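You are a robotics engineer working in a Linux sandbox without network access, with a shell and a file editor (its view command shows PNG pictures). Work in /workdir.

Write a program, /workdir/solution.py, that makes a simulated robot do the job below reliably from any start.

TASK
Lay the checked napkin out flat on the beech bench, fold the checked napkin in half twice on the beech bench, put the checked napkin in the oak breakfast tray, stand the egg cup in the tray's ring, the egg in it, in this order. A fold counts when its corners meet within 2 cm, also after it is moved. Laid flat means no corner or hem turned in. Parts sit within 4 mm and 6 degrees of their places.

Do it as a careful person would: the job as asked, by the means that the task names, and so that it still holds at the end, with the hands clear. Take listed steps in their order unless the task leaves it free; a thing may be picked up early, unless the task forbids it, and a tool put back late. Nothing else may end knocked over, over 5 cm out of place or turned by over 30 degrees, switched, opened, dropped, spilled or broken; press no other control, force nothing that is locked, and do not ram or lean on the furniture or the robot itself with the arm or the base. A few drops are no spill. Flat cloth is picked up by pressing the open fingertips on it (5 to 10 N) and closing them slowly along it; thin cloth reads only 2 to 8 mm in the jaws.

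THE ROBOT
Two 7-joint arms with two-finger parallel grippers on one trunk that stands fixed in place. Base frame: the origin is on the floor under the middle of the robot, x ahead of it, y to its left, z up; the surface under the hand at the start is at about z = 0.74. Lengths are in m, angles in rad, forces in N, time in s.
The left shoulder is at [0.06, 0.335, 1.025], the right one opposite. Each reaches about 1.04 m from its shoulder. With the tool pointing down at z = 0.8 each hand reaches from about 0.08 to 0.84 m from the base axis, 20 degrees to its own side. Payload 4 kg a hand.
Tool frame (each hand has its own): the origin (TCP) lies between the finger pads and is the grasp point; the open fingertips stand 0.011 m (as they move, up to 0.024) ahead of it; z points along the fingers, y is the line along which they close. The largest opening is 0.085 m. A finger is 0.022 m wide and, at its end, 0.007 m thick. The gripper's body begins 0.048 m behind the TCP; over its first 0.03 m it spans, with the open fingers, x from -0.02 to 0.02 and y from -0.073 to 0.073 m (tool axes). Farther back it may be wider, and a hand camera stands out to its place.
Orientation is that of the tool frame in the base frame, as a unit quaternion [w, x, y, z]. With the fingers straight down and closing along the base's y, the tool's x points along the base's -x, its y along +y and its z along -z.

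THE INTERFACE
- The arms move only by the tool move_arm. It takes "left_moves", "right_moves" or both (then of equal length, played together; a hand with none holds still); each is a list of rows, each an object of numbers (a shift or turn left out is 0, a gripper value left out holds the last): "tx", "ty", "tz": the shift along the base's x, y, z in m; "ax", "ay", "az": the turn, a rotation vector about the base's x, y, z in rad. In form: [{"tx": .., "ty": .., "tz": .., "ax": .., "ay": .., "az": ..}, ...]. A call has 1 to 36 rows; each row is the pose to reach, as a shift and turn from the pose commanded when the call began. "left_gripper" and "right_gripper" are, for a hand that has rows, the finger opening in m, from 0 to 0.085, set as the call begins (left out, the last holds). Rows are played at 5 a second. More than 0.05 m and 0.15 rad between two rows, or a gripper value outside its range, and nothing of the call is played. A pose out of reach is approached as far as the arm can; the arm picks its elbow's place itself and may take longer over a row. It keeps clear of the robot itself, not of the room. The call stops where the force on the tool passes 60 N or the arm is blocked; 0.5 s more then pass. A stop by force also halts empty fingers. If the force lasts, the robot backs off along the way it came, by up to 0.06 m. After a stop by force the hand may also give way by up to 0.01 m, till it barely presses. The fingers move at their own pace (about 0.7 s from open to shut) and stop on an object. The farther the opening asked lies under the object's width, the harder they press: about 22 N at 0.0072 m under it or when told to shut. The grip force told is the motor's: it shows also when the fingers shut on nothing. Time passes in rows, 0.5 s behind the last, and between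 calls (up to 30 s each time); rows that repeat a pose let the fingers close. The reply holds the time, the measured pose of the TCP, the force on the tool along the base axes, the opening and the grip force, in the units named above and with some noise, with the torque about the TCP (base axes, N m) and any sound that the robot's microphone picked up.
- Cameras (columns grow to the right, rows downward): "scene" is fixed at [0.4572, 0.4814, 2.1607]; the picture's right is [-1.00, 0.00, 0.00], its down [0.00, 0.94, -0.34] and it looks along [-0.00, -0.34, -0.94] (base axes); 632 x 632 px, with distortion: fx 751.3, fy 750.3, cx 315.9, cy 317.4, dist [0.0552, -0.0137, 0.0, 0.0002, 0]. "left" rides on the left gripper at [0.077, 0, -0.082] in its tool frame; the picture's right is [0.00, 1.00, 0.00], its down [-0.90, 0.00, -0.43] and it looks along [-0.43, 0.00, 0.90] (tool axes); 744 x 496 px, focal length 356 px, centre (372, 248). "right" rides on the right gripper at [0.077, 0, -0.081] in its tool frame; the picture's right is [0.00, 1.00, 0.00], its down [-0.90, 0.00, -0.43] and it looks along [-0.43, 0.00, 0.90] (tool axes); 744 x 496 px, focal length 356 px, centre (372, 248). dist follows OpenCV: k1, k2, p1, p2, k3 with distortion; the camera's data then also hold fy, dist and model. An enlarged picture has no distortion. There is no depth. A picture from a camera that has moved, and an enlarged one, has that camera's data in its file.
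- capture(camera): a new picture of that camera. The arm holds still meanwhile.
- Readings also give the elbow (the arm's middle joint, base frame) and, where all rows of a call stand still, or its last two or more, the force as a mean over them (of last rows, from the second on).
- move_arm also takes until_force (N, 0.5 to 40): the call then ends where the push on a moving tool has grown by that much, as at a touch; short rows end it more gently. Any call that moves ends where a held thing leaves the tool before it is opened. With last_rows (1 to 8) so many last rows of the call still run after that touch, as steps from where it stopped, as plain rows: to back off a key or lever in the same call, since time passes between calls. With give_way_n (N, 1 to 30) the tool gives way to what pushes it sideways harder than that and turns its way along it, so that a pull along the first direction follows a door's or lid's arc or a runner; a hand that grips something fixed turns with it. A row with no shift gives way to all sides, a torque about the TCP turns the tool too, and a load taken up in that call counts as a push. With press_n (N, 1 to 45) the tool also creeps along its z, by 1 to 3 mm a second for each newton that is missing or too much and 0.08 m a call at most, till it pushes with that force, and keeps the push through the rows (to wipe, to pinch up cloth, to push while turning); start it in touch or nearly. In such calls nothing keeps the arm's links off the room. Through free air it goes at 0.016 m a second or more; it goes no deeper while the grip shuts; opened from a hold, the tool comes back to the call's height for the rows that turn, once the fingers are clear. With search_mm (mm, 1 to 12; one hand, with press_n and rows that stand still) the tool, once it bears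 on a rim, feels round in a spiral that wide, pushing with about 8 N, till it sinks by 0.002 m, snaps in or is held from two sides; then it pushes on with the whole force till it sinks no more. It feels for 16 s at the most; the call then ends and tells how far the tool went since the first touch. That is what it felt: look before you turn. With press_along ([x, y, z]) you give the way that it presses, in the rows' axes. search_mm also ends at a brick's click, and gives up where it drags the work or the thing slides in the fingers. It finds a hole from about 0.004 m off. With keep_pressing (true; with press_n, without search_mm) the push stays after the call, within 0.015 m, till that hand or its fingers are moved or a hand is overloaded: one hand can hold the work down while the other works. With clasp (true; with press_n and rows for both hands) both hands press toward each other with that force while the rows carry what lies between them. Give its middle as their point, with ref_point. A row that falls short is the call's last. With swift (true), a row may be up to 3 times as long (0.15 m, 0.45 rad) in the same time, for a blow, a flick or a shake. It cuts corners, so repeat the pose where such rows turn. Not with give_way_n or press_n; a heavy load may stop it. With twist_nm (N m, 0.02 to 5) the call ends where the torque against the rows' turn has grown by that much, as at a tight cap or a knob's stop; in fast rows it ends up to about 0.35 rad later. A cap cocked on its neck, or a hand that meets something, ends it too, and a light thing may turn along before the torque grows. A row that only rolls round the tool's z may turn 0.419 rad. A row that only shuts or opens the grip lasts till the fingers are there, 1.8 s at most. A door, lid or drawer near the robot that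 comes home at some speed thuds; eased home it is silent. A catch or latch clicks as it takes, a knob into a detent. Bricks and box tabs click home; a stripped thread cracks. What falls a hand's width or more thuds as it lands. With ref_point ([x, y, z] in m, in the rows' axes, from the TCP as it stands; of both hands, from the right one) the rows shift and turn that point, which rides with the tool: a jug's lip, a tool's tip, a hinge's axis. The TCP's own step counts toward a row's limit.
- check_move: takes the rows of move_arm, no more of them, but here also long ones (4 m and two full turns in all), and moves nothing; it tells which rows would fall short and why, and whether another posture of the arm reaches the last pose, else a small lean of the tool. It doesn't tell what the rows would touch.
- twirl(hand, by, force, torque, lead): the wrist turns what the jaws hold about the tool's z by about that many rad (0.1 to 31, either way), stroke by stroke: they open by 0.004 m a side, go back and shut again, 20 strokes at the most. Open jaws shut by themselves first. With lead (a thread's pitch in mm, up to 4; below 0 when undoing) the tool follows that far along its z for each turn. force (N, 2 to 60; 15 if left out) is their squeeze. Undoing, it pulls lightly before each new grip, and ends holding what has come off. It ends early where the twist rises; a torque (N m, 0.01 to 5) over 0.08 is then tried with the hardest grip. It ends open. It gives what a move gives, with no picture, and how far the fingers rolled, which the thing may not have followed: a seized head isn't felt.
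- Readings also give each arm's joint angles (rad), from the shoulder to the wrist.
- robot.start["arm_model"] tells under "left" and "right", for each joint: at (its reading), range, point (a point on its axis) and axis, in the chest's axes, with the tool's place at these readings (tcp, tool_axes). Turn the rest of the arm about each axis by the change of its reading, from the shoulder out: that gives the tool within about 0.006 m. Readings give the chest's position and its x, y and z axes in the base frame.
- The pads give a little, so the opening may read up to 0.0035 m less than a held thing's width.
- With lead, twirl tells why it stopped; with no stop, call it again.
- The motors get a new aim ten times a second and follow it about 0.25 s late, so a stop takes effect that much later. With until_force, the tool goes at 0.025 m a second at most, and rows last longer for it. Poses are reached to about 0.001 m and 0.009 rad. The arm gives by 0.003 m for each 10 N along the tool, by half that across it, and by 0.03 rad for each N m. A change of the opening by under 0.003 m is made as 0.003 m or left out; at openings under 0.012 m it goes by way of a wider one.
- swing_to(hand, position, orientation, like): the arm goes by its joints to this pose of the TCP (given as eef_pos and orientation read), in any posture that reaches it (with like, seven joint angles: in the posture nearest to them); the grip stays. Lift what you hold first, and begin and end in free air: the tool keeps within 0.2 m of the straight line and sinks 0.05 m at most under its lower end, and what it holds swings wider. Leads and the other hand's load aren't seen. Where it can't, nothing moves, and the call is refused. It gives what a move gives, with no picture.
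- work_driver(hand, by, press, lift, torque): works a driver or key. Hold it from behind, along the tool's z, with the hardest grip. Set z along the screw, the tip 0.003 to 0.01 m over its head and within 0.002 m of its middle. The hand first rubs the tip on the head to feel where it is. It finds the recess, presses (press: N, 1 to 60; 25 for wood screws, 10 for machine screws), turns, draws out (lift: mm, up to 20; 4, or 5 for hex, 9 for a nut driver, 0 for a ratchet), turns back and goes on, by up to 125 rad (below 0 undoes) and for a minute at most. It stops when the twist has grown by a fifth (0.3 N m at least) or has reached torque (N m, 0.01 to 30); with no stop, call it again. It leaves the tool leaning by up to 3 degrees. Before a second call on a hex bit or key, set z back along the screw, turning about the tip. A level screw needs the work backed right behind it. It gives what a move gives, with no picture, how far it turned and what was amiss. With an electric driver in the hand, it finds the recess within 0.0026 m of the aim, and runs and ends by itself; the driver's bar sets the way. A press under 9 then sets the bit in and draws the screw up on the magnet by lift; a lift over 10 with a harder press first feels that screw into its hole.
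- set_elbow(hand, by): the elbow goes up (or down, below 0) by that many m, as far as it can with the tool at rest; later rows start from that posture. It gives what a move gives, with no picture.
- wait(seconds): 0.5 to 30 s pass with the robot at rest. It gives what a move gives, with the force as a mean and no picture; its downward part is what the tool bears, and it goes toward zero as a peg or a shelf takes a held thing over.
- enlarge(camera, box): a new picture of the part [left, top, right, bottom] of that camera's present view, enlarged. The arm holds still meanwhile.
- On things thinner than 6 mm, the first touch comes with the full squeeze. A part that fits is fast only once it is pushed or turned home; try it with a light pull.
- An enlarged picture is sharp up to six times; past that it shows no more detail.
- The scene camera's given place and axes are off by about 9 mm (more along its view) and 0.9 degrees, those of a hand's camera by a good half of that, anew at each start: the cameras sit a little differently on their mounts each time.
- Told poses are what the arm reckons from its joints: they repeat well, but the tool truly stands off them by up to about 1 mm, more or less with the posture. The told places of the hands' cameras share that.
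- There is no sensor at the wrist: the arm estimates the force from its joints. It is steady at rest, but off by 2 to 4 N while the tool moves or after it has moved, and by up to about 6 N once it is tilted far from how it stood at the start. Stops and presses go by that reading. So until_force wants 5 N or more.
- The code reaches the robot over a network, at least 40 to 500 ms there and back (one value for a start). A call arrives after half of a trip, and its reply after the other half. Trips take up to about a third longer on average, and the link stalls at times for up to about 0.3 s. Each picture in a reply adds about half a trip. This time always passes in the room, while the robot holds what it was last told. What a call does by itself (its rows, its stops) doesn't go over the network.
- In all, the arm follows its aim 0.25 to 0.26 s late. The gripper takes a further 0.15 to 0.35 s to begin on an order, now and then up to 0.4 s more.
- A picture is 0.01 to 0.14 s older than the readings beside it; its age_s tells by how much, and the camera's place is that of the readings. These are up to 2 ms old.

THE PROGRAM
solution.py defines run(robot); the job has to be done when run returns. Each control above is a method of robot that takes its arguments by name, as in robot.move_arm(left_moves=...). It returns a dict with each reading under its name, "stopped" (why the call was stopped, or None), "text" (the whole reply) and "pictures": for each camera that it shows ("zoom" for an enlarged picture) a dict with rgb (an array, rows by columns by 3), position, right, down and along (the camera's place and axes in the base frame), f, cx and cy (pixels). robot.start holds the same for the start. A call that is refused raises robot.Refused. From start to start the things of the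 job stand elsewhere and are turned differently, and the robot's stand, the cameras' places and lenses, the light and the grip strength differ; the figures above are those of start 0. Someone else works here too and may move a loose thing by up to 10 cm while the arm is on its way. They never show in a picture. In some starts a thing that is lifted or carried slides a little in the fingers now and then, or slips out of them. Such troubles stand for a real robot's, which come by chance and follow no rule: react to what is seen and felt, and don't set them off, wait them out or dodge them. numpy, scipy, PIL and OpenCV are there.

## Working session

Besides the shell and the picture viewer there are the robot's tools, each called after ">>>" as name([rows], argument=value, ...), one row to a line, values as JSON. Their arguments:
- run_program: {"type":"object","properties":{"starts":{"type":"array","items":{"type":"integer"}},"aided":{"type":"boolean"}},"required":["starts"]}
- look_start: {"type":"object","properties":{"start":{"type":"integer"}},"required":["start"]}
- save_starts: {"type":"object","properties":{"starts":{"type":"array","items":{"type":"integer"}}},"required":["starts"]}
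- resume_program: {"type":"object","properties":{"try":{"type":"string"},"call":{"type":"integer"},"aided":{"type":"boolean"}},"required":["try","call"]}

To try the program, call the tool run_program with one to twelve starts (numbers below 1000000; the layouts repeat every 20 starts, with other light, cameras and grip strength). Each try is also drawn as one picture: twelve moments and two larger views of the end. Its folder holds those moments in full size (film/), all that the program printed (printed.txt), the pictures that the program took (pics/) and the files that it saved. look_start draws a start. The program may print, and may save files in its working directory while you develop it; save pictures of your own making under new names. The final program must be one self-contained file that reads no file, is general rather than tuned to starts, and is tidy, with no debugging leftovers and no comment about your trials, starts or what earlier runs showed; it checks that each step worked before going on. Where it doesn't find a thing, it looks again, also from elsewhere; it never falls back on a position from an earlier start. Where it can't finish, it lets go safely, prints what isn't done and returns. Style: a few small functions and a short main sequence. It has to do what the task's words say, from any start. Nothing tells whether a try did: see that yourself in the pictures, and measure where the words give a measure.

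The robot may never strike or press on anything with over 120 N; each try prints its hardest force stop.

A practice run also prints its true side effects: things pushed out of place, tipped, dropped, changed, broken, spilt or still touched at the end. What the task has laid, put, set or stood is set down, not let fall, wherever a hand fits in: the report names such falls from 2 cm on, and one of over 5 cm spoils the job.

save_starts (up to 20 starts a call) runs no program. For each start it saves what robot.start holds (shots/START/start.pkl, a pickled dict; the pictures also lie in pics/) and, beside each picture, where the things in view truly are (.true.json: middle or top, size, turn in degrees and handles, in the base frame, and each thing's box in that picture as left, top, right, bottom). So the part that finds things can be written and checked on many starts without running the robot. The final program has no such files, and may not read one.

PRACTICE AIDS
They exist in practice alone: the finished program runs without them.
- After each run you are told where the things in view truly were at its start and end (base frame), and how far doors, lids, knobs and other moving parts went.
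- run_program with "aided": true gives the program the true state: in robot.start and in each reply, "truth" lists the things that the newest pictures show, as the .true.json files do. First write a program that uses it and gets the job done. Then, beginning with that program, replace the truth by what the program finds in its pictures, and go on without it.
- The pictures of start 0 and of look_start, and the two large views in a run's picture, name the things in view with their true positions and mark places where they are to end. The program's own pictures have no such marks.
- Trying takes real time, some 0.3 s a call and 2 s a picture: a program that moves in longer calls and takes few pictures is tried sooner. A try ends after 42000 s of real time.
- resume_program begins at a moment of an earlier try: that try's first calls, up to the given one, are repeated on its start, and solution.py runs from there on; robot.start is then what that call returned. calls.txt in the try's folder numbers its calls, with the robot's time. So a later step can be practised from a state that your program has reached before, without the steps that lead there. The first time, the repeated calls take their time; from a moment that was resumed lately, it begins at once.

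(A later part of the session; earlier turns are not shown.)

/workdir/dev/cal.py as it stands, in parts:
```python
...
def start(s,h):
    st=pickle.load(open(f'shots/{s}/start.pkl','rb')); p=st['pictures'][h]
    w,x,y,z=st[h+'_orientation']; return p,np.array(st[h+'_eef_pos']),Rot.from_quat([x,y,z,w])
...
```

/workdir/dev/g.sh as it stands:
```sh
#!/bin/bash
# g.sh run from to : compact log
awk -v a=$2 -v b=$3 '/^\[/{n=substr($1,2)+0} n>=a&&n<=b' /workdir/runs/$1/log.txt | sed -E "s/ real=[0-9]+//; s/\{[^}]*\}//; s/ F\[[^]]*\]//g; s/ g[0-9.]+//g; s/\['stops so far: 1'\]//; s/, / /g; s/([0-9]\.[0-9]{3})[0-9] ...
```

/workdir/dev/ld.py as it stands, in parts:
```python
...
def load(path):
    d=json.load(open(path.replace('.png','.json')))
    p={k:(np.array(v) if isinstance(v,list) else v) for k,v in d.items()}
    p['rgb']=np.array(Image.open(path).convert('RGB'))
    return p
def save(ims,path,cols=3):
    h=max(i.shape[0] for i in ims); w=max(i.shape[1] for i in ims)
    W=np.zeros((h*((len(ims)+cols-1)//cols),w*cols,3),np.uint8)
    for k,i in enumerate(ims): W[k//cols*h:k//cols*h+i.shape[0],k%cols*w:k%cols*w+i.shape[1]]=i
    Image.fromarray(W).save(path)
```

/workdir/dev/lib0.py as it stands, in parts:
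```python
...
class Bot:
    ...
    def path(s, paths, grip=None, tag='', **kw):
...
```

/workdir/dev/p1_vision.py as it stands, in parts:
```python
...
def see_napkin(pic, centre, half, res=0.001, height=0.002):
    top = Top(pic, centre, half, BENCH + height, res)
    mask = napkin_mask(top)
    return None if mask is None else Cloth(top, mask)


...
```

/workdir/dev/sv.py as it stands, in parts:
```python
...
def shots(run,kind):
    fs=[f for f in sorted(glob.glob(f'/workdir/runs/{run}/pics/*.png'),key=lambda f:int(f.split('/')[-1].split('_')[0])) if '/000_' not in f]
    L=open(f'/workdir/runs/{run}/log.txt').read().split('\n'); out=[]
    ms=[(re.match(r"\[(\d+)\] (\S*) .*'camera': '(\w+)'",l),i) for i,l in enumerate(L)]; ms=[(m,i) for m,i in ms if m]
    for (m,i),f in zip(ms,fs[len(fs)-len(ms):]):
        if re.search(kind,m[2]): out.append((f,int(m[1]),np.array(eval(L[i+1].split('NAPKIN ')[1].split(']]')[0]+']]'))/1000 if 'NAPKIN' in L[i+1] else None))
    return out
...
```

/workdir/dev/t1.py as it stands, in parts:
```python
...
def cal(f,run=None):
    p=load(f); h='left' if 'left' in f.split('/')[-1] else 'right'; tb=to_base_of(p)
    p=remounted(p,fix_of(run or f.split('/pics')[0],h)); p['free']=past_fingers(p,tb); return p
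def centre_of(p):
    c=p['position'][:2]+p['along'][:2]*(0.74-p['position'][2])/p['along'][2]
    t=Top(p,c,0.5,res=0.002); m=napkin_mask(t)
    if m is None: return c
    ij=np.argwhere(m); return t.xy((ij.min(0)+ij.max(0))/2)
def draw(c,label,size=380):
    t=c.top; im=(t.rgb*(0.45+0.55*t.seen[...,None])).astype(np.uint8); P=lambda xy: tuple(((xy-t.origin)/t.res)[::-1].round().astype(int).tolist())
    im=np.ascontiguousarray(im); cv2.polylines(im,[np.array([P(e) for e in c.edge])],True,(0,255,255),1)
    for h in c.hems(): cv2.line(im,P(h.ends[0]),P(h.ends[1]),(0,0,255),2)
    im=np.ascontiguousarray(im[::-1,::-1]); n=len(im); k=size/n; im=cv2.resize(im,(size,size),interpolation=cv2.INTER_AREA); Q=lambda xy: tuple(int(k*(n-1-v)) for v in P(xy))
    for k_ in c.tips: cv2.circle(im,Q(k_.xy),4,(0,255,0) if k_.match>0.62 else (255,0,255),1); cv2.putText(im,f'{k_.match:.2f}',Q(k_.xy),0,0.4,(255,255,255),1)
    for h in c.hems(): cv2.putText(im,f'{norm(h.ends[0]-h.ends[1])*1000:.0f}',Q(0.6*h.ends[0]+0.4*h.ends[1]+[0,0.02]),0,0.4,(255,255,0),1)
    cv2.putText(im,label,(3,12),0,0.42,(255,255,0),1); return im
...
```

>>> run_program(starts=[128,129,130,131,132,133,134,135,136,137,138,139], aided=true)

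```text
start 128: the program ran to its end; ended at 656 s after 331 calls; force stops 0; side effects: none; picture: runs/207_start128/film.png
truly, at the start (base frame, m): checked napkin middle [0.577, -0.284, 0.756], its own corners [[0.608, -0.243, 0.741], [0.689, -0.317, 0.741], [0.556, -0.353, 0.741], [0.442, -0.19, 0.741]], 31% lying open; beech bench top [0.585, 0.19, 0.74], turned -90.0 degrees; oak breakfast tray top [0.443, 0.37, 0.746], turned -90.0 degrees; egg cup middle [0.281, -0.337, 0.771], turned -2.0 degrees; boiled egg middle [0.285, -0.247, 0.777], turned -2.0 degrees; egg board middle [0.283, -0.292, 0.752], turned -2.0 degrees; oak breakfast tray middle [0.405, 0.37, 0.751], turned -90.0 degrees
truly, at the end (base frame, m): checked napkin middle [0.442, 0.369, 0.749], its own corners [[0.357, 0.275, 0.757], [0.356, 0.279, 0.747], [0.357, 0.277, 0.747], [0.355, 0.276, 0.754]], 26% lying open; beech bench top [0.585, 0.19, 0.74], turned -90.0 degrees; oak breakfast tray top [0.443, 0.37, 0.746], turned -90.0 degrees; egg cup middle [0.287, 0.423, 0.767], turned 5.0 degrees; boiled egg middle [0.287, 0.423, 0.794], turned 36.0 degrees; oak breakfast tray middle [0.405, 0.37, 0.751], turned -90.0 degrees; egg board middle [0.282, -0.293, 0.752], turned -2.0 degrees
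[6] t=12 seen 0.31    corner
[31] t=65 seen 0.61    hem
[47] t=99 seen 0.91 m0.00 [372 342 369 339] h0.55 | 0.9 [342 372 305 368] 0.755    smooth
[54] t=116 seen 0.91 m0.57 [369 352 373 343] h0.31 | 0.91 [344 369 310 370] 0.751    smooth
[61] t=134 seen 0.91 m0.50 [371 353 373 345] h0.35 | 0.91 [343 371 312 371] 0.75    hem
[77] t=168 seen 1.00 m0.62 [375 370 373 372] h0.82 | 0.98 [371 373 372 372] 0.747 extent [190 300] 0.98
[97] t=207 FOLD1 [4, 4]
jut 17
pred 6
lap 10
[113] t=238 seen 0.25 extent [190 185] 1.01
[129] t=266 seen 0.27 extent [219 215] 0.79
folding the napkin: the napkin does not lie folded in the tray
[143] t=287 seen 0.28   > fetch
   fetch
[163] t=325 seen 0.29    corner
[188] t=378 seen 0.65    hem
[204] t=412 seen 0.85 m0.24 [315 368 334 334] h-0.98    hem
[220] t=451 seen 0.95 m0.37 [375 369 363 348] h0.85 | 0.96 [346 363 369 374] 0.753    smooth
[227] t=469 seen 0.99 m0.87 [368 370 374 372] h0.92 | 0.98 [372 373 372 369] 0.747 extent [188 299] 1.0
[247] t=509 FOLD1 [8, 13]
jut 16
pred -2
lap 10
[263] t=540 seen 0.25 extent [192 191] 0.95
[279] t=567 seen 0.25 extent [189 191] 0.97
[279] t=567 TRAY [11]
match 0.74

start 129: the program ran to its end; ended at 702 s after 276 calls; force stops 1, the hardest at 61 N; side effects: napkin is still touched; picture: runs/207_start129/film.png
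truly, at the start (base frame, m): checked napkin middle [0.645, -0.366, 0.758], its own corners [[0.687, -0.33, 0.741], [0.738, -0.405, 0.743], [0.624, -0.445, 0.74], [0.543, -0.239, 0.741]], 31% lying open; beech bench top [0.635, 0.09, 0.74], turned -90.0 degrees; oak breakfast tray top [0.493, 0.27, 0.746], turned -90.0 degrees; egg cup middle [0.345, -0.441, 0.771], turned 4.0 degrees; boiled egg middle [0.344, -0.361, 0.777], turned -2.0 degrees; egg board middle [0.343, -0.406, 0.752], turned -2.0 degrees; oak breakfast tray middle [0.455, 0.27, 0.751], turned -90.0 degrees
truly, at the end (base frame, m): checked napkin middle [0.512, -0.081, 0.742], its own corners [[0.332, -0.272, 0.741], [0.694, -0.266, 0.741], [0.693, 0.107, 0.741], [0.344, 0.096, 0.76]], 96% lying open; beech bench top [0.635, 0.09, 0.74], turned -90.0 degrees; oak breakfast tray top [0.493, 0.27, 0.746], turned -90.0 degrees; egg cup middle [0.345, -0.441, 0.771], turned 4.0 degrees; boiled egg middle [0.344, -0.361, 0.777], turned -2.0 degrees; oak breakfast tray middle [0.455, 0.27, 0.751], turned -90.0 degrees; egg board middle [0.343, -0.406, 0.752], turned -2.0 degrees
 t=130 seen 0.52    part hem
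[66] t=170 seen 0.84    hem
[82] t=212 seen 0.87 | 0.86 [262 341 364 315] 0.769   [90] ['hang_flat', 'drape', 'go']  ['left hand out of reach, approached as far as the arm can: row 8 (row 8: the arm would meet the other arm; short by 0.01 m and 0.052 rad)', 'right hand out of reach, approached as far as the arm can: row 8 (row 8: the arm would meet the other arm; short by 0.012 m and 0.052 rad)']
   hem
spreading the napkin: a hand fell short of its place
  [92] ['park', 'lift', 'go']  ['left hand out of reach, approached as far as the arm can: row 1 (row 1: the arm would meet the other arm; short by 0.013 m and 0.0 rad)']
  [93] ['park', 'travel', 'go'] stopped in row 14 (left hand): the force on the tool passed its limit  ['the left wrist leant on something, up to 6 N']
  [94] ['set_down', 'park', 'swing'] stopped (left hand): the arm was blocked (hand on the other arm); the  ['stopped (left hand): the arm was blocked (hand on the other arm); the commanded pose is now the measured one']
  [95] ['lay_flat', 'set_down', 'go'] stopped in row 4 (right hand): the arm was blocked (hand on the other  ['right hand out of reach, approached as far as the arm can: row 3 (row 3: the arm would meet the other arm; short by 0.042 m and 0.035 rad)']
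  [97] ['park', 'lift', 'go'] stopped in row 3 (right hand): the arm was blocked (hand on the other  []
[100] t=257 seen 0.52    corner
[125] t=323 seen 0.56    hem
[143] t=366 seen 0.98 m0.28 [364 372 377 333] h-0.82 | 0.97 [342 369 362 327] 0.753    smooth
[150] t=385 seen 0.98 m0.25 [372 373 373 336] h-0.90 | 0.97 [345 370 369 326] 0.751    smooth
[157] t=404 seen 0.99 | 0.98 [343 369 369 337] 0.75    hem
[173] t=445 seen 0.98 | 0.97 [339 370 369 337] 0.751 [180] t=465 seen 0.99 | 0.99 [340 372 368 330] 0.75 [196] t=505 seen 0.81    iron
[203] t=527 seen 0.83    hem
[219] t=566 seen 0.98 m0.19 [372 375 375 359] h0.29 | 0.97 [357 375 368 348] 0.762    smooth
[226] t=583 seen 0.99 m0.58 [377 374 375 369] h0.88 | 0.98 [358 371 367 355] 0.752    smooth
[233] t=600 seen 0.99 m0.58 [376 374 375 369] h0.87 | 0.99 [358 372 367 356] 0.752    hem
[249] t=642 seen 0.99 m0.63 [371 376 374 369] h0.86 | 0.97 [355 376 372 359] 0.751    smooth
[256] t=658 seen 1.00 m0.72 [377 376 372 372] h0.87 | 0.98 [357 375 370 360] 0.752 [263] t=679 seen 1.00 m0.90 [377 376 372 378] h0.94 | 1.0 [369 377 370 364] 0.759    iron
[265] t=681 seen 1.00 m0.88 [379 376 372 375] h0.95 | 1.0 [369 377 370 364] 0.759 END time limit

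start 130: the program ran to its end; ended at 701 s after 300 calls; force stops 0; side effects: none; picture: runs/207_start130/film.png
truly, at the start (base frame, m): checked napkin middle [0.693, -0.319, 0.762], its own corners [[0.745, -0.259, 0.745], [0.805, -0.333, 0.743], [0.679, -0.414, 0.741], [0.536, -0.248, 0.741]], 26% lying open; beech bench top [0.685, 0.19, 0.74], turned -90.0 degrees; oak breakfast tray top [0.543, 0.37, 0.746], turned -90.0 degrees; egg cup middle [0.381, -0.31, 0.771], turned 113.0 degrees; boiled egg middle [0.396, -0.23, 0.777], turned 7.0 degrees; egg board middle [0.401, -0.275, 0.752], turned 7.0 degrees; oak breakfast tray middle [0.505, 0.37, 0.751], turned -90.0 degrees
truly, at the end (base frame, m): checked napkin middle [0.539, -0.018, 0.745], its own corners [[0.453, -0.103, 0.746], [0.45, -0.113, 0.741], [0.451, -0.113, 0.75], [0.454, -0.101, 0.743]], 25% lying open; beech bench top [0.685, 0.19, 0.74], turned -90.0 degrees; oak breakfast tray top [0.543, 0.37, 0.746], turned -90.0 degrees; egg cup middle [0.381, -0.31, 0.771], turned 113.0 degrees; boiled egg middle [0.396, -0.23, 0.777], turned 7.0 degrees; egg board middle [0.401, -0.275, 0.752], turned 7.0 degrees
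[6] t=12 seen 0.27    corner
[31] t=69 seen 0.68    part hem
[47] t=104 seen 0.82   [55] ['hang_flat', 'drape', 'go'] stopped in row 11 (left hand): the arm was blocked (arm near the other []
   hem
spreading the napkin: stopped in row 11 (left hand): the arm was blocked (arm near the other arm); the commanded pose is now the measured one
  [57] ['park', 'lift', 'go']  ['left hand out of reach, approached as far as the arm can: row 2 (row 2: the arm would meet the other arm; short by 0.008 m and 0.0 rad)']
[64] t=150 seen 0.22    corner
[89] t=211 seen 0.53    hem
[105] t=245 seen 0.82    hem
[121] t=279 seen 0.85 m0.20 [318 364 317 364] h-0.81   [129] ['hang_flat', 'drape', 'go']  ['left hand out of reach, approached as far as the arm can: row 9 (row 9: the arm would meet the other arm; short by 0.018 m and 0.07 rad)', 'right hand out of reach, approached as far as the arm can: row 9 (row 9: the arm would meet the other arm; short by 0.011 m and 0.052 rad)']
   hem
spreading the napkin: a hand fell short of its place
  [131] ['park', 'lift', 'go']  ['left hand out of reach, approached as far as the arm can: row 2 (row 2: the arm would meet the other arm; short by 0.006 m and 0.0 rad)']
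[138] t=324 seen 0.25    corner
[163] t=386 seen 0.45    corner
[188] t=450 seen 0.62   [197] ['hang_flat', 'drape', 'go'] stopped in row 22 (left hand): the held thing left the tool; the comma []
   hem
spreading the napkin: stopped in row 22 (left hand): the held thing left the tool; the commanded pose is now the measured one
[205] t=488 seen 0.83    part hem
[221] t=526 seen 0.82    part hem
[237] t=565 seen 0.87 m0.42 [340 363 325 363] h-0.56 | 0.86 [335 328 291 360] 0.768    hem
[253] t=602 seen 0.97 | 0.96 [372 325 325 366] 0.751    hem
[269] t=639 seen 0.99 m0.91 [370 376 374 377] h0.84 | 0.97 [374 365 371 369] 0.75 extent [190 300] 0.99
[289] t=679 FOLD1 [4, 14]
jut 13
pred -3
END time limit

start 131: the program ran to its end; ended at 704 s after 285 calls; force stops 0; side effects: none; picture: runs/207_start131/film.png
truly, at the start (base frame, m): checked napkin middle [0.641, -0.427, 0.76], its own corners [[0.67, -0.37, 0.741], [0.747, -0.454, 0.744], [0.675, -0.529, 0.741], [0.521, -0.322, 0.741]], 27% lying open; beech bench top [0.635, 0.09, 0.74], turned -90.0 degrees; oak breakfast tray top [0.493, 0.27, 0.746], turned -90.0 degrees; egg cup middle [0.316, -0.439, 0.771], turned -135.0 degrees; boiled egg middle [0.358, -0.34, 0.777], turned 4.0 degrees; egg board middle [0.361, -0.385, 0.752], turned 4.0 degrees; oak breakfast tray middle [0.455, 0.27, 0.751], turned -90.0 degrees
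truly, at the end (base frame, m): checked napkin middle [0.513, -0.072, 0.741], its own corners [[0.324, -0.255, 0.743], [0.348, 0.101, 0.749], [0.704, 0.113, 0.741], [0.7, -0.257, 0.746]], 98% lying open; beech bench top [0.635, 0.09, 0.74], turned -90.0 degrees; oak breakfast tray top [0.493, 0.27, 0.746], turned -90.0 degrees; egg cup middle [0.316, -0.439, 0.771], turned -135.0 degrees; boiled egg middle [0.358, -0.34, 0.777], turned 4.0 degrees; oak breakfast tray middle [0.455, 0.27, 0.751], turned -90.0 degrees
[7] t=22 seen 0.28    corner
[32] t=92 seen 0.58    hem
[48] t=129 seen 0.85    hem
[64] t=167 seen 0.88 m0.43 [342 376 327 349] h-0.80 | 0.88 [281 335 326 375] 0.765    hem
[80] t=205 seen 0.86    hem
[96] t=243 seen 0.88 m0.49 [354 377 327 356] h-0.95 | 0.87 [282 343 345 375] 0.757    hem
[112] t=282 seen 0.88 | 0.87 [283 331 350 375] 0.762    hem
[128] t=320 seen 0.89 | 0.87 [280 333 343 376] 0.759    corner
[153] t=382 seen 0.51    corner
[178] t=441 seen 0.62    hem
[194] t=479 seen 0.98 | 0.96 [359 348 348 358] 0.753    hem
[210] t=516 seen 0.98 | 0.97 [340 347 349 363] 0.753 [217] t=535 seen 0.99 | 0.98 [351 348 350 365] 0.753 [233] t=574 seen 0.87 | 0.87 [271 348 307 368] 0.757    iron
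[240] t=591 seen 0.87 | 0.87 [278 346 307 374] 0.757    hem
[256] t=629 seen 0.98 m0.50 [363 375 364 369] h0.62 | 0.97 [373 355 351 357] 0.752    smooth
[263] t=646 seen 0.99 m0.56 [360 376 369 372] h0.88 | 0.98 [375 354 352 362] 0.752    smooth
[270] t=662 seen 0.99 m0.70 [369 377 369 373] h0.90 | 0.98 [376 362 354 362] 0.751    hem
END time limit

start 132: the program ran to its end; ended at 701 s after 320 calls; force stops 0; side effects: none; picture: runs/207_start132/film.png
truly, at the start (base frame, m): checked napkin middle [0.633, -0.38, 0.761], its own corners [[0.654, -0.327, 0.74], [0.739, -0.393, 0.741], [0.658, -0.468, 0.747], [0.494, -0.309, 0.741]], 23% lying open; beech bench top [0.635, 0.14, 0.74], turned -90.0 degrees; oak breakfast tray top [0.493, 0.32, 0.746], turned -90.0 degrees; egg cup middle [0.331, -0.393, 0.771], turned 78.0 degrees; boiled egg middle [0.352, -0.294, 0.777], turned 6.0 degrees; egg board middle [0.357, -0.338, 0.752], turned 6.0 degrees; oak breakfast tray middle [0.455, 0.32, 0.751], turned -90.0 degrees
truly, at the end (base frame, m): checked napkin middle [0.493, 0.319, 0.748], its own corners [[0.403, 0.225, 0.749], [0.404, 0.226, 0.748], [0.41, 0.226, 0.748], [0.411, 0.226, 0.747]], 26% lying open; beech bench top [0.635, 0.14, 0.74], turned -90.0 degrees; oak breakfast tray top [0.493, 0.321, 0.746], turned -90.0 degrees; egg cup middle [0.331, -0.393, 0.771], turned 78.0 degrees; boiled egg middle [0.352, -0.294, 0.777], turned 6.0 degrees; egg board middle [0.357, -0.338, 0.752], turned 6.0 degrees; oak breakfast tray middle [0.455, 0.321, 0.751], turned -90.0 degrees
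[6] t=12 seen 0.23    corner
[31] t=75 seen 0.44    corner
[56] t=139 seen 0.64    hem
spreading the napkin: a pinch took no cloth
[71] t=168 seen 0.62    part hem
[87] t=203 seen 0.86    hem
[103] t=241 seen 0.98 | 0.97 [341 363 374 350] 0.751    hem
[119] t=277 seen 1.00 | 0.98 [341 370 375 350] 0.751 [126] t=300 seen 1.00 | 0.98 [344 371 374 345] 0.75 [142] t=334 seen 0.85    iron
[149] t=350 seen 0.85    hem
[165] t=386 seen 0.98 m0.73 [366 366 368 371] h0.83 | 0.97 [365 368 365 367] 0.75    smooth
[172] t=402 seen 0.99 m0.82 [366 373 370 372] h0.90 | 0.98 [364 368 367 369] 0.75 extent [189 299] 0.98
[192] t=443 FOLD1 [3, 12]
jut 6
folding the napkin: the end of the napkin does not jut over the rim
[203] t=460 seen 0.55    part hem
[219] t=495 seen 0.79    hem
[235] t=532 seen 0.92 m0.25 [358 359 349 335] h-0.82 | 0.91 [351 333 356 354] 0.76    hem
[251] t=568 seen 0.96 m0.54 [371 346 375 375] h-0.05 | 0.94 [369 373 368 345] 0.757    smooth
[258] t=586 seen 1.00 m0.83 [370 375 374 374] h0.92 | 0.98 [370 373 367 370] 0.749 extent [185 299] 1.01
[278] t=624 FOLD1 [2, 9]
jut 16
pred -4
lap 11
[294] t=656 seen 0.26 extent [193 193] 0.96
[310] t=684 seen 0.25 extent [195 192] 0.95
[310] t=684 TRAY [8]
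END time limit

start 133: the program ran to its end; ended at 705 s after 299 calls; force stops 0; side effects: none; picture: runs/207_start133/film.png
truly, at the start (base frame, m): checked napkin middle [0.675, -0.354, 0.757], its own corners [[0.703, -0.318, 0.741], [0.77, -0.377, 0.744], [0.679, -0.435, 0.741], [0.551, -0.238, 0.741]], 30% lying open; beech bench top [0.685, 0.14, 0.74], turned -90.0 degrees; oak breakfast tray top [0.543, 0.32, 0.746], turned -90.0 degrees; egg cup middle [0.404, -0.397, 0.771], turned -87.0 degrees; boiled egg middle [0.401, -0.319, 0.777], turned -2.0 degrees; egg board middle [0.399, -0.364, 0.752], turned -2.0 degrees; oak breakfast tray middle [0.505, 0.32, 0.751], turned -90.0 degrees
truly, at the end (base frame, m): checked napkin middle [0.528, -0.046, 0.743], its own corners [[0.341, 0.127, 0.741], [0.671, 0.136, 0.756], [0.726, -0.208, 0.742], [0.4, -0.194, 0.741]], 91% lying open; beech bench top [0.685, 0.14, 0.74], turned -90.0 degrees; oak breakfast tray top [0.543, 0.32, 0.746], turned -90.0 degrees; egg cup middle [0.404, -0.397, 0.771], turned -87.0 degrees; boiled egg middle [0.401, -0.319, 0.777], turned -2.0 degrees; oak breakfast tray middle [0.505, 0.32, 0.751], turned -90.0 degrees; egg board middle [0.399, -0.364, 0.752], turned -2.0 degrees
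[7] t=21 seen 0.29    corner
[32] t=85 seen 0.41    corner
[57] t=142 seen 0.33    corner
[82] t=199 seen 0.64    part hem
[98] t=233 seen 0.84   [106] ['hang_flat', 'drape', 'go']  ['left hand out of reach, approached as far as the arm can: row 8 (row 8: the arm would meet the other arm; short by 0.008 m and 0.035 rad)']
   hem
spreading the napkin: a hand fell short of its place
  [108] ['park', 'lift', 'go']  ['left hand out of reach, approached as far as the arm can: row 1 (row 1: the arm would meet the other arm; short by 0.016 m and 0.017 rad)']
[115] t=279 seen 0.26    corner
[140] t=337 seen 0.49    part hem
[156] t=375 seen 0.78   [164] ['hang_flat', 'drape', 'go']  ['left hand out of reach, approached as far as the arm can: row 3 (row 3: the arm would meet the other arm; short by 0.019 m and 0.07 rad)']
   hem
spreading the napkin: a hand fell short of its place
[173] t=418 seen 0.37   [192] ['pinch', 'lift', 'go'] stopped in row 3 (left hand): the held thing left the tool; the comman []
   corner
spreading the napkin: stopped in row 3 (left hand): the held thing left the tool; the commanded pose is now the measured one
[200] t=475 seen 0.34    corner
[225] t=537 seen 0.64    corner
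[250] t=595 seen 0.52    hem
[266] t=629 seen 0.87 | 0.86 [308 348 337 307] 0.766    hem
[282] t=665 seen 0.90 | 0.9 [316 309 345 327] 0.765    hem
[298] t=700 seen 0.92 | 0.91 [326 330 349 326] 0.758    hem
END time limit

start 134: the program ran to its end; ended at 326 s after 165 calls; force stops 0; side effects: none; picture: runs/207_start134/film.png
truly, at the start (base frame, m): checked napkin middle [0.579, -0.349, 0.758], its own corners [[0.608, -0.276, 0.745], [0.68, -0.346, 0.743], [0.608, -0.473, 0.741], [0.411, -0.302, 0.741]], 30% lying open; beech bench top [0.585, 0.19, 0.74], turned -90.0 degrees; oak breakfast tray top [0.443, 0.37, 0.746], turned -90.0 degrees; egg cup middle [0.299, -0.333, 0.771], turned -8.0 degrees; boiled egg middle [0.312, -0.244, 0.777], turned -8.0 degrees; oak breakfast tray middle [0.405, 0.37, 0.751], turned -90.0 degrees; egg board middle [0.305, -0.289, 0.752], turned -8.0 degrees
truly, at the end (base frame, m): checked napkin middle [0.438, 0.371, 0.749], its own corners [[0.339, 0.284, 0.748], [0.363, 0.294, 0.767], [0.343, 0.294, 0.747], [0.343, 0.29, 0.748]], 25% lying open; beech bench top [0.585, 0.19, 0.74], turned -90.0 degrees; oak breakfast tray top [0.443, 0.37, 0.746], turned -90.0 degrees; egg cup middle [0.288, 0.425, 0.767], turned -2.0 degrees; boiled egg middle [0.288, 0.425, 0.794], turned 46.0 degrees; oak breakfast tray middle [0.405, 0.37, 0.751], turned -90.0 degrees; egg board middle [0.305, -0.288, 0.752], turned -8.0 degrees
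[6] t=12 seen 0.30    corner
[31] t=66 seen 0.46    hem
[47] t=102 seen 0.89 m0.35 [353 333 370 358] h-0.97 | 0.89 [355 354 369 316] 0.763    smooth
[54] t=119 seen 0.96 m0.84 [376 366 371 355] h-0.94 | 0.95 [374 354 369 362] 0.757    smooth
[61] t=137 seen 0.99 m0.88 [372 373 376 376] h0.93 | 0.99 [370 374 376 369] 0.749 extent [189 299] 0.98
[81] t=177 FOLD1 [4, 37]
jut 17
pred 6
lap 11
[97] t=209 seen 0.25 extent [190 192] 0.97
[113] t=237 seen 0.25 extent [192 194] 0.94
[113] t=237 TRAY [32]
match 0.74

start 135: the program ran to its end; ended at 302 s after 158 calls; force stops 0; side effects: none; picture: runs/207_start135/film.png
truly, at the start (base frame, m): checked napkin middle [0.567, -0.251, 0.759], its own corners [[0.603, -0.199, 0.741], [0.666, -0.286, 0.742], [0.574, -0.322, 0.742], [0.423, -0.173, 0.741]], 27% lying open; beech bench top [0.585, 0.24, 0.74], turned -90.0 degrees; oak breakfast tray top [0.443, 0.42, 0.746], turned -90.0 degrees; egg cup middle [0.279, -0.292, 0.771], turned 57.0 degrees; boiled egg middle [0.301, -0.195, 0.777], turned 2.0 degrees; oak breakfast tray middle [0.405, 0.42, 0.751], turned -90.0 degrees; egg board middle [0.303, -0.24, 0.752], turned 2.0 degrees
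truly, at the end (base frame, m): checked napkin middle [0.443, 0.421, 0.748], its own corners [[0.36, 0.327, 0.748], [0.353, 0.326, 0.75], [0.354, 0.328, 0.751], [0.361, 0.329, 0.747]], 26% lying open; beech bench top [0.585, 0.24, 0.74], turned -90.0 degrees; oak breakfast tray top [0.443, 0.42, 0.746], turned -90.0 degrees; egg cup middle [0.288, 0.474, 0.767], turned 160.0 degrees; boiled egg middle [0.288, 0.474, 0.794], turned 99.0 degrees; oak breakfast tray middle [0.405, 0.42, 0.751], turned -90.0 degrees; egg board middle [0.303, -0.239, 0.752], turned 2.0 degrees
[6] t=12 seen 0.27    corner
[31] t=66 seen 0.61    hem
[47] t=100 seen 0.98 m0.66 [371 365 374 360] h-0.74 | 0.97 [367 370 363 371] 0.756    smooth
[54] t=116 seen 1.00 m0.88 [377 373 373 375] h0.93 | 1.0 [374 375 374 370] 0.747 extent [193 297] 0.97
[74] t=154 FOLD1 [6, 9]
jut 20
pred -1
lap 14
[90] t=188 seen 0.26 extent [189 190] 1.0
[106] t=215 seen 0.26 extent [196 188] 0.97
[106] t=215 TRAY [9]

start 136: the program ran to its end; ended at 701 s after 329 calls; force stops 0; side effects: napkin is still touched; picture: runs/207_start136/film.png
truly, at the start (base frame, m): checked napkin middle [0.656, -0.257, 0.759], its own corners [[0.701, -0.223, 0.741], [0.742, -0.324, 0.744], [0.633, -0.336, 0.741], [0.548, -0.121, 0.741]], 28% lying open; beech bench top [0.685, 0.19, 0.74], turned -90.0 degrees; oak breakfast tray top [0.543, 0.37, 0.746], turned -90.0 degrees; egg cup middle [0.401, -0.342, 0.771], turned 19.0 degrees; boiled egg middle [0.383, -0.265, 0.777], turned 9.0 degrees; oak breakfast tray middle [0.505, 0.37, 0.751], turned -90.0 degrees; egg board middle [0.39, -0.31, 0.752], turned 9.0 degrees
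truly, at the end (base frame, m): checked napkin middle [0.522, 0.022, 0.743], its own corners [[0.696, 0.217, 0.746], [0.694, -0.153, 0.753], [0.338, -0.11, 0.74], [0.346, 0.137, 0.741]], 87% lying open; beech bench top [0.685, 0.19, 0.74], turned -90.0 degrees; oak breakfast tray top [0.543, 0.37, 0.746], turned -90.0 degrees; egg cup middle [0.401, -0.342, 0.771], turned 19.0 degrees; boiled egg middle [0.383, -0.265, 0.777], turned 9.0 degrees; egg board middle [0.39, -0.31, 0.752], turned 9.0 degrees; oak breakfast tray middle [0.505, 0.37, 0.751], turned -90.0 degrees
[6] t=11 seen 0.28    corner
[31] t=67 seen 0.59    hem
[47] t=101 seen 0.98 m0.78 [375 364 374 365] h0.37 | 0.98 [363 374 365 374] 0.754    smooth
[54] t=115 seen 1.00 m0.83 [368 374 375 375] h0.91 | 0.99 [374 368 374 376] 0.748 extent [190 299] 0.98
[74] t=156 FOLD1 [4, 7]
jut 18
pred -3
lap 22
folding the napkin: the second fold reaches too far
[96] t=196 seen 0.27    corner
[121] t=249 seen 0.63    hem
[137] t=283 seen 0.98 m0.82 [372 366 371 375] h0.88 | 0.97 [366 375 373 362] 0.757 extent [191 300] 0.97
[157] t=322 FOLD1 [4, 18]
jut 18
pred -13
lap 19
folding the napkin: the second fold reaches too far
[179] t=362 seen 0.27   [198] ['pinch', 'lift', 'go'] stopped in row 3 (left hand): the held thing left the tool; the comman []
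   corner
spreading the napkin: stopped in row 3 (left hand): the held thing left the tool; the commanded pose is now the measured one
[206] t=424 seen 0.34    corner
[231] t=488 seen 0.32    corner
[256] t=541 seen 0.45    hem
[272] t=575 seen 0.84    hem
[288] t=609 seen 0.97 | 0.95 [332 364 350 325] 0.757 [295] t=625 seen 0.97 | 0.96 [332 364 351 331] 0.757 [311] t=658 seen 0.83    iron
[318] t=676 seen 0.85    hem
END time limit

start 137: the program ran to its end; ended at 412 s after 206 calls; force stops 0; side effects: none; picture: runs/207_start137/film.png
truly, at the start (base frame, m): checked napkin middle [0.702, -0.287, 0.762], its own corners [[0.747, -0.261, 0.741], [0.788, -0.345, 0.765], [0.657, -0.343, 0.747], [0.614, -0.151, 0.741]], 21% lying open; beech bench top [0.685, 0.19, 0.74], turned -90.0 degrees; oak breakfast tray top [0.543, 0.37, 0.746], turned -90.0 degrees; egg cup middle [0.381, -0.349, 0.771], turned -11.0 degrees; boiled egg middle [0.398, -0.261, 0.777], turned -11.0 degrees; oak breakfast tray middle [0.505, 0.37, 0.751], turned -90.0 degrees; egg board middle [0.389, -0.305, 0.752], turned -11.0 degrees
truly, at the end (base frame, m): checked napkin middle [0.537, 0.369, 0.749], its own corners [[0.451, 0.277, 0.747], [0.454, 0.277, 0.747], [0.446, 0.278, 0.756], [0.449, 0.277, 0.748]], 25% lying open; beech bench top [0.685, 0.19, 0.74], turned -90.0 degrees; oak breakfast tray top [0.543, 0.368, 0.746], turned -90.0 degrees; egg cup middle [0.387, 0.423, 0.767], turned 36.0 degrees; boiled egg middle [0.387, 0.424, 0.794], turned 65.0 degrees; oak breakfast tray middle [0.505, 0.368, 0.751], turned -90.0 degrees; egg board middle [0.389, -0.305, 0.752], turned -11.0 degrees
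[6] t=12 seen 0.21    corner
[31] t=70 seen 0.56    corner
[56] t=128 seen 0.64    hem
[72] t=162 seen 0.89 m0.01 [371 363 376 329] h-0.40 | 0.89 [365 361 371 321] 0.77    smooth
[79] t=178 seen 0.98 m0.10 [374 371 372 366] h0.15 | 0.97 [372 371 369 359] 0.752    smooth
[86] t=193 seen 1.00 m0.00 [394 372 372 377] h0.02 | 0.98 [371 372 368 367] 0.751    hem
[102] t=228 seen 1.00 m0.88 [374 375 370 377] h0.95 | 1.0 [373 376 371 371] 0.749 extent [190 306] 0.97
[122] t=267 FOLD1 [3, 22]
jut 9
pred -2
lap 8
[138] t=298 seen 0.25 extent [187 188] 1.01
[154] t=326 seen 0.25 extent [190 188] 0.99
[154] t=326 TRAY [12]

start 138: the program ran to its end; ended at 704 s after 317 calls; force stops 0; side effects: napkin is still touched; picture: runs/207_start138/film.png
truly, at the start (base frame, m): checked napkin middle [0.62, -0.394, 0.759], its own corners [[0.667, -0.35, 0.74], [0.69, -0.464, 0.741], [0.603, -0.498, 0.741], [0.535, -0.265, 0.741]], 27% lying open; beech bench top [0.635, 0.09, 0.74], turned -90.0 degrees; oak breakfast tray top [0.493, 0.27, 0.746], turned -90.0 degrees; egg cup middle [0.317, -0.421, 0.771], turned 179.0 degrees; boiled egg middle [0.342, -0.343, 0.777], turned 7.0 degrees; egg board middle [0.347, -0.387, 0.752], turned 7.0 degrees; oak breakfast tray middle [0.455, 0.27, 0.751], turned -90.0 degrees
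truly, at the end (base frame, m): checked napkin middle [0.474, -0.073, 0.744], its own corners [[0.658, 0.073, 0.752], [0.657, -0.214, 0.755], [0.294, -0.264, 0.741], [0.29, 0.113, 0.742]], 90% lying open; beech bench top [0.635, 0.09, 0.74], turned -90.0 degrees; oak breakfast tray top [0.493, 0.27, 0.746], turned -90.0 degrees; egg cup middle [0.317, -0.421, 0.771], turned 179.0 degrees; boiled egg middle [0.342, -0.343, 0.777], turned 7.0 degrees; oak breakfast tray middle [0.455, 0.27, 0.751], turned -90.0 degrees; egg board middle [0.347, -0.387, 0.752], turned 7.0 degrees
[6] t=12 seen 0.27    corner
spreading the napkin: a pinch took no cloth
[33] t=75 seen 0.42    corner
[58] t=134 seen 0.61    hem
[74] t=170 seen 0.98 m0.82 [373 375 371 366] h0.87 | 0.96 [363 369 372 371] 0.752 extent [190 299] 0.98
[94] t=210 FOLD1 [3, 17]
jut 18
pred 16
lap 1
[110] t=241 seen 0.25 extent [189 188] 0.99
[126] t=268 seen 0.27 extent [190 202] 0.98
folding the napkin: the napkin does not lie folded in the tray
[136] t=282 seen 0.33   > fetch
   fetch
[156] t=322 seen 0.30    corner
[182] t=392 seen 0.41    corner
[207] t=451 seen 0.62    hem
[223] t=486 seen 0.97 m0.39 [377 363 373 353] h-0.40 | 0.96 [370 348 358 369] 0.755    smooth
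[230] t=502 seen 0.99 m0.47 [362 368 370 375] h0.78 | 0.98 [368 358 358 373] 0.75    smooth
[237] t=517 seen 0.99 m0.77 [372 370 371 373] h0.75 | 0.99 [367 356 362 373] 0.75    hem
[253] t=552 seen 0.99 m0.49 [367 371 371 370] h0.76 | 0.98 [372 353 362 372] 0.749    smooth
[260] t=566 seen 1.00 m0.64 [370 374 368 376] h0.81 | 0.99 [370 359 363 375] 0.749 [267] t=585 seen 1.00 m0.64 [372 374 368 376] h0.77 | 0.99 [370 359 364 375] 0.749 [283] t=620 seen 0.73    iron
[290] t=636 seen 0.74   [300] ['spread', 'hang_flat', 'go']  ['right hand out of reach, approached as far as the arm can: row 6 (row 6: the arm would meet the other arm; short by 0.009 m and 0.0 rad)']
   part hem
spreading the napkin: a hand fell short of its place
[308] t=680 seen 0.64    hem
END time limit

start 139: the program ran to its end; ended at 702 s after 298 calls; force stops 0; side effects: none; picture: runs/207_start139/film.png
truly, at the start (base frame, m): checked napkin middle [0.681, -0.225, 0.757], its own corners [[0.708, -0.175, 0.74], [0.768, -0.28, 0.754], [0.668, -0.316, 0.741], [0.555, -0.125, 0.742]], 30% lying open; beech bench top [0.685, 0.29, 0.74], turned -90.0 degrees; oak breakfast tray top [0.543, 0.47, 0.746], turned -90.0 degrees; egg cup middle [0.37, -0.221, 0.771], turned 134.0 degrees; boiled egg middle [0.414, -0.144, 0.777], turned 1.0 degrees; oak breakfast tray middle [0.505, 0.47, 0.751], turned -90.0 degrees; egg board middle [0.415, -0.189, 0.752], turned 1.0 degrees
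truly, at the end (base frame, m): checked napkin middle [0.688, 0.095, 0.742], its own corners [[0.512, -0.101, 0.745], [0.796, -0.043, 0.745], [0.788, 0.284, 0.746], [0.509, 0.272, 0.752]], 87% lying open; beech bench top [0.685, 0.29, 0.74], turned -90.0 degrees; oak breakfast tray top [0.543, 0.47, 0.746], turned -90.0 degrees; egg cup middle [0.37, -0.221, 0.771], turned 134.0 degrees; boiled egg middle [0.414, -0.144, 0.777], turned 1.0 degrees; oak breakfast tray middle [0.505, 0.47, 0.751], turned -90.0 degrees; egg board middle [0.415, -0.189, 0.752], turned 1.0 degrees
[6] t=12 seen 0.31   [25] ['pinch', 'lift', 'go'] stopped in row 3 (left hand): the held thing left the tool; the comman []
   corner
spreading the napkin: stopped in row 3 (left hand): the held thing left the tool; the commanded pose is now the measured one
[33] t=79 seen 0.38    corner
[58] t=141 seen 0.54    part hem
[74] t=176 seen 0.74    hem
[90] t=212 seen 0.95 m0.12 [348 372 369 376] h-0.94 | 0.93 [334 375 370 371] 0.755    smooth
[97] t=229 seen 0.96 m0.65 [360 374 368 375] h-0.94 | 0.97 [346 375 369 373] 0.756    smooth
[104] t=244 seen 0.96 m0.68 [360 375 369 376] h-0.94 | 0.95 [345 375 369 374] 0.756    hem
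[120] t=281 seen 0.94 m0.20 [342 364 367 371] h-0.66 | 0.93 [333 371 366 340] 0.76    hem
[136] t=317 seen 0.90 m0.06 [338 339 367 370] h-0.98 | 0.89 [318 371 367 325] 0.761    hem
[152] t=354 seen 0.90 m0.04 [340 337 368 376] h-0.98 | 0.89 [320 374 368 322] 0.759    smooth
[159] t=371 seen 0.92 m0.09 [343 358 359 376] h-0.95 | 0.91 [339 375 358 329] 0.762    hem
[175] t=409 seen 0.95 m0.30 [355 374 368 375] h-0.71 | 0.94 [339 374 367 369] 0.759    corner
[201] t=474 seen 0.68    hem
[217] t=508 seen 0.97 m0.73 [372 367 339 373] h-0.98 | 0.94 [311 367 371 361] 0.757    smooth
[224] t=527 seen 0.96 m0.84 [368 370 344 374] h-0.98 | 0.95 [312 370 368 364] 0.756    smooth
[231] t=544 seen 0.96 m0.76 [368 368 338 374] h-0.97 | 0.95 [306 367 367 364] 0.755    hem
[247] t=579 seen 0.97 m0.88 [370 372 344 378] h-0.97 | 0.96 [317 370 369 364] 0.755    smooth
[254] t=598 seen 0.96 m0.74 [370 372 343 372] h-0.98 | 0.95 [312 371 369 363] 0.756 [261] t=614 seen 0.97 m0.14 [370 372 346 363] h-0.94 | 0.95 [312 372 368 357] 0.756 [277] t=649 seen 0.86 m0.13 [355 320 369 324] h-0.45    iron
[284] t=668 seen 0.86 m0.16 [375 321 367 322] h-0.24    smooth
[293] t=688 seen 0.88 m0.06 [374 314 373 324] h-0.44 | 0.88 [374 290 327 278] 0.759    smooth
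END time limit
```

```bash
cd /workdir; N=0,8 SZ=200 python3 dev/sv.py 8 0.27 survey 207_start129 207_start130 207_start131 207_start132 207_start133 207_start139
```

```text
(no output)
```

View /tmp/a.png

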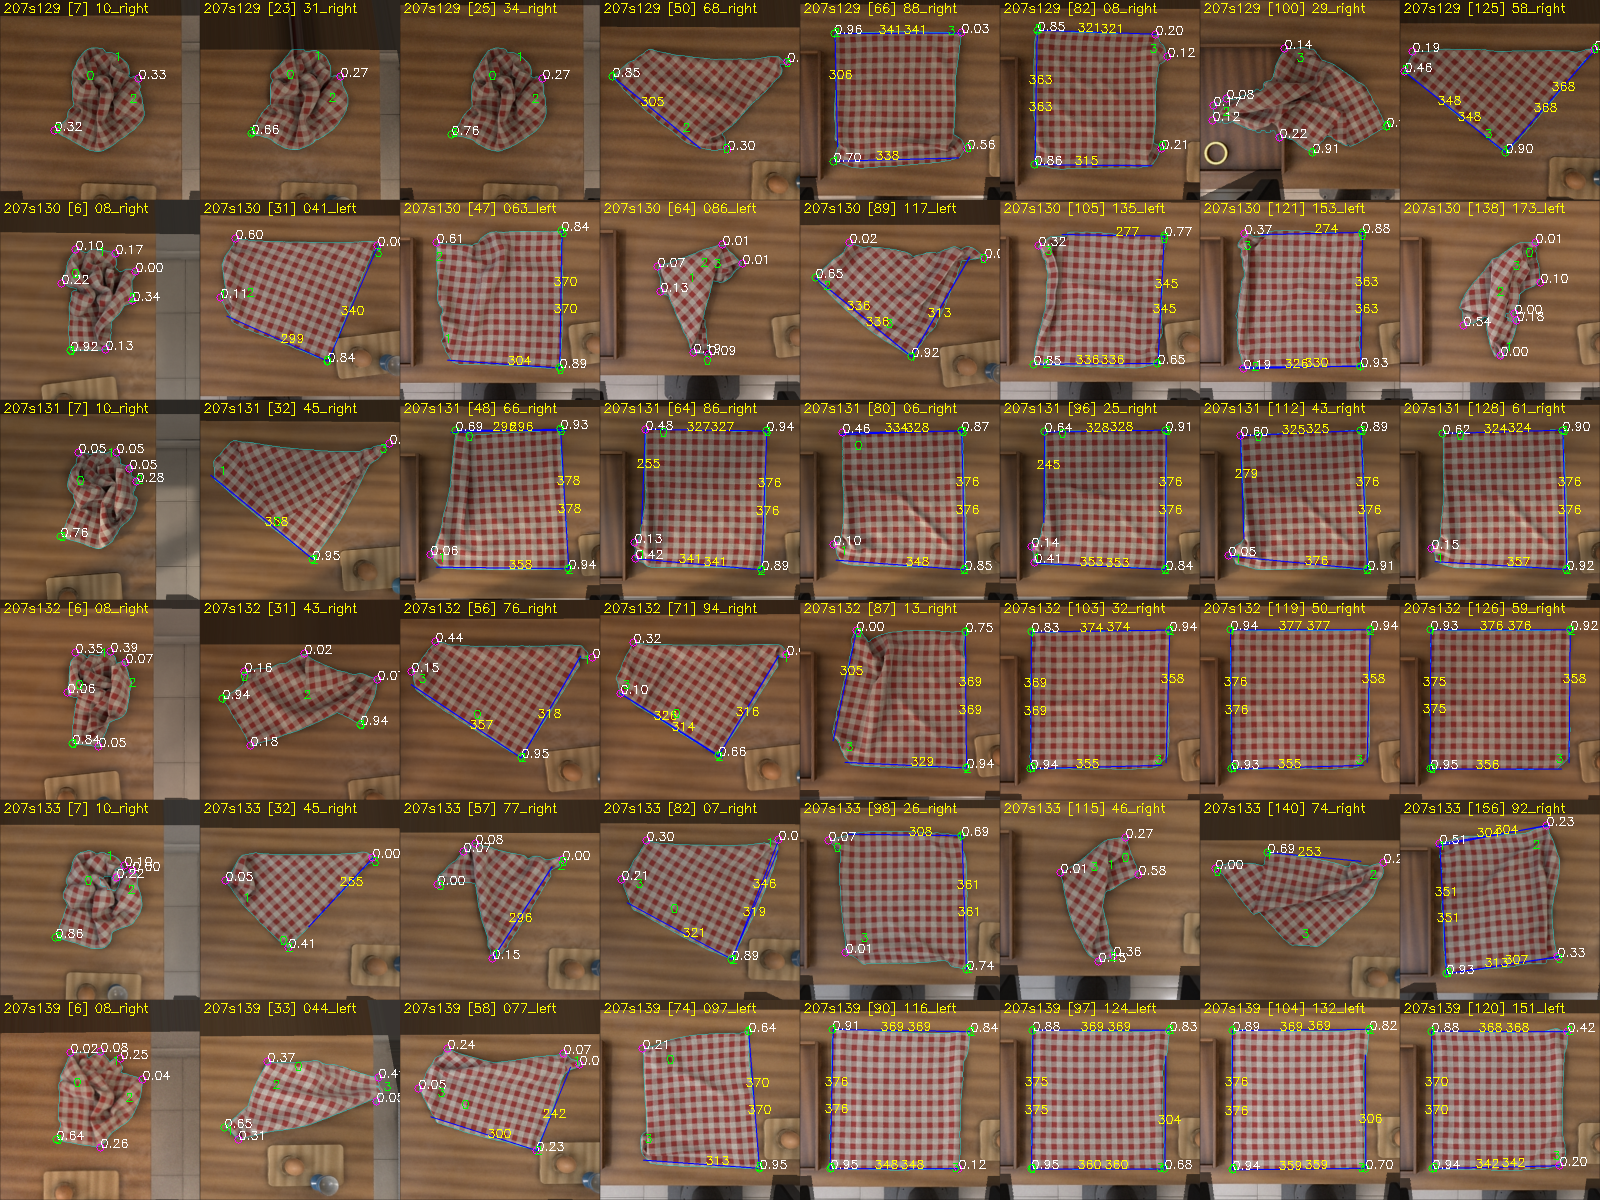

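```bash
cd /workdir; for a in "129 89 90" "130 54 55" "130 128 129" "133 105 106" "133 163 164" "132 94 95" "138 299 300"; do set -- $a; dev/g.sh 207_start$1 $2 $3 400 | grep -v NAPKIN | sed -E 's/stopped in.*measured one//; s/\[.(left|right) hand out.*//; s/t=[0-9.]+ +//'; done; python3 -c "
import pickle,numpy as np
s=pickle.load(open('shots/0/start.pkl','rb'))
m=s['arm_model']['right']
print(m if not isinstance(m,dict) else {k:(v if k!='joints' else [(j['range'],np.round(j['point'],3).tolist()) for j in v]) for k,v in m.items()})" | cut -c1-900
```

```text
[89] pinch>lift>go l [0.384 0.081 0.790] o0.002 q7 -2.018 | r [0.639 0.082 0.789] o0.002 q7 0.667
[90] hang_flat>drape>go l [0.365 -0.061 0.977] o0.002 q7 -3.061 | r [0.502 0.131 0.976] o0.002 q7 1.152
[54] pinch>lift>go l [0.646 -0.132 0.787] o0.002 q7 0.84 | r [0.384 -0.135 0.791] o0.002 q7 -2.566
[55] hang_flat>drape>go stopped in row 11 (left hand): the arm was blocked (arm near the other arm); the commanded l [0.528 -0.185 0.963] o0.002 q7 1.208 | r [0.369 -0.005 0.961] o0.002 q7 -3.061
[128] pinch>lift>go l [0.640 -0.104 0.787] o0.002 q7 0.684 | r [0.383 -0.105 0.790] o0.002 q7 -2.028
[129] hang_flat>drape>go l [0.524 -0.163 0.962] o0.002 q7 1.262 | r [0.368 0.018 0.964] o0.002 q7 -3.058
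[105] pinch>lift>go l [0.631 -0.205 0.786] o0.002 q7 0.529 | r [0.381 -0.213 0.791] o0.002 q7 -0.571
[106] hang_flat>drape>go l [0.529 -0.253 0.951] o0.002 q7 0.92 | r [0.366 -0.090 0.956] o0.002 q7 -2.302
[163] pinch>lift>go l [0.393 0.146 0.790] o0.002 q7 -2.639 | r [0.634 0.153 0.789] o0.001 q7 1.363
[164] hang_flat>drape>go l [0.388 0.114 0.845] o0.002 q7 -2.798 | r [0.605 0.177 0.860] o0.001 q7 1.353
[94] pinch>lift>go l [0.627 -0.188 0.789] o0.002 q7 0.887 | r [0.367 -0.198 0.792] o0.002 q7 -2.438
[95] hang_flat>drape>go l [0.233 0.104 1.153] o0.002 q7 -0.883 | r [0.233 -0.153 1.154] o0.002 q7 -0.293
[299] hang_flat>drape>go l [0.644 0.061 0.784] o0.002 q7 -0.672 | r [0.644 -0.077 0.783] o0.001 q7 -0.922
[300] spread>hang_flat>go l [0.678 0.049 0.768] o0.002 q7 -0.492 | r [0.677 -0.074 0.767] o0.001 q7 -0.85
{'at': [-0.48276, 0.54175, -1.16309, 1.41686, 0.49428, 1.49959, 2.48238], 'range': [[-3.05433, 3.05433], [-2.19911, 2.19911], [-3.05433, 3.05433], [0.03491, 2.53073], [-3.05433, 3.05433], [-2.04204, 2.04204], [-3.05433, 3.05433]], 'point': [[0.06, -0.33, -0.1284], [0.0575, -0.3348, 0.0], [0.1506, -0.3908, 0.1803], [0.2434, -0.4365, 0.3635], [0.4045, -0.3046, 0.3518], [0.4879, -0.2397, 0.3443], [0.4879, -0.2395, 0.1769]], 'axis': [[0.0, 0.0, 1.0], [0.4641, 0.8858, 0.0], [-0.4567, 0.2393, -0.8568], [-0.5127, 0.7163, 0.4733], [-0.7885, -0.611, 0.0706], [-0.6126, 0.7904, 0.0002], [-0.0003, -0.0004, 1.0]], 'slides': [False, False, False, False, False, False, False], 'tcp': [0.4879, -0.2395, 0.0348], 'tool_axes': [[-1.0, -0.0001, -0.0003], [-0.0001, 1.0, 0.0004], [0.0003, 0.0004, -1.0]]}
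```

```bash
cd /workdir; python3 - <<'EOF'
import sys; sys.path.insert(0,'dev')
sys.argv=['x']
from sv import *
ims=[]
import glob
for d in sorted(glob.glob('runs/207_start*')+glob.glob('runs/195_start*')):
    run=d.split('/')[-1]; L=open(d+'/log.txt').read().split('\n')
    after=[int(re.match(r'\[(\d+)\]',l)[1]) for i,l in enumerate(L) if 'release>lift>go' in l and any('open_out>release' in k for k in L[max(0,i-3):i])]
    for f,n,K in shots(run,'survey'):
        if n-2 in after:
            p=cal(f); c=see_napkin(p,centre_of(p),0.28); im=draw(c,f"{run[-3:]} [{n}]",200)
            if K is not None:
                for j,k in enumerate(K): cv2.putText(im,str(j),tuple(int(200*(1-v/0.56))+d for v,d in zip((k[:2]-c.top.origin)[::-1],(-3,4))),0,0.4,(0,255,0),1)
            ims.append(im)
print(len(ims)); save(ims[:48],'/tmp/a.png',8)
EOF
```

```text
45
```

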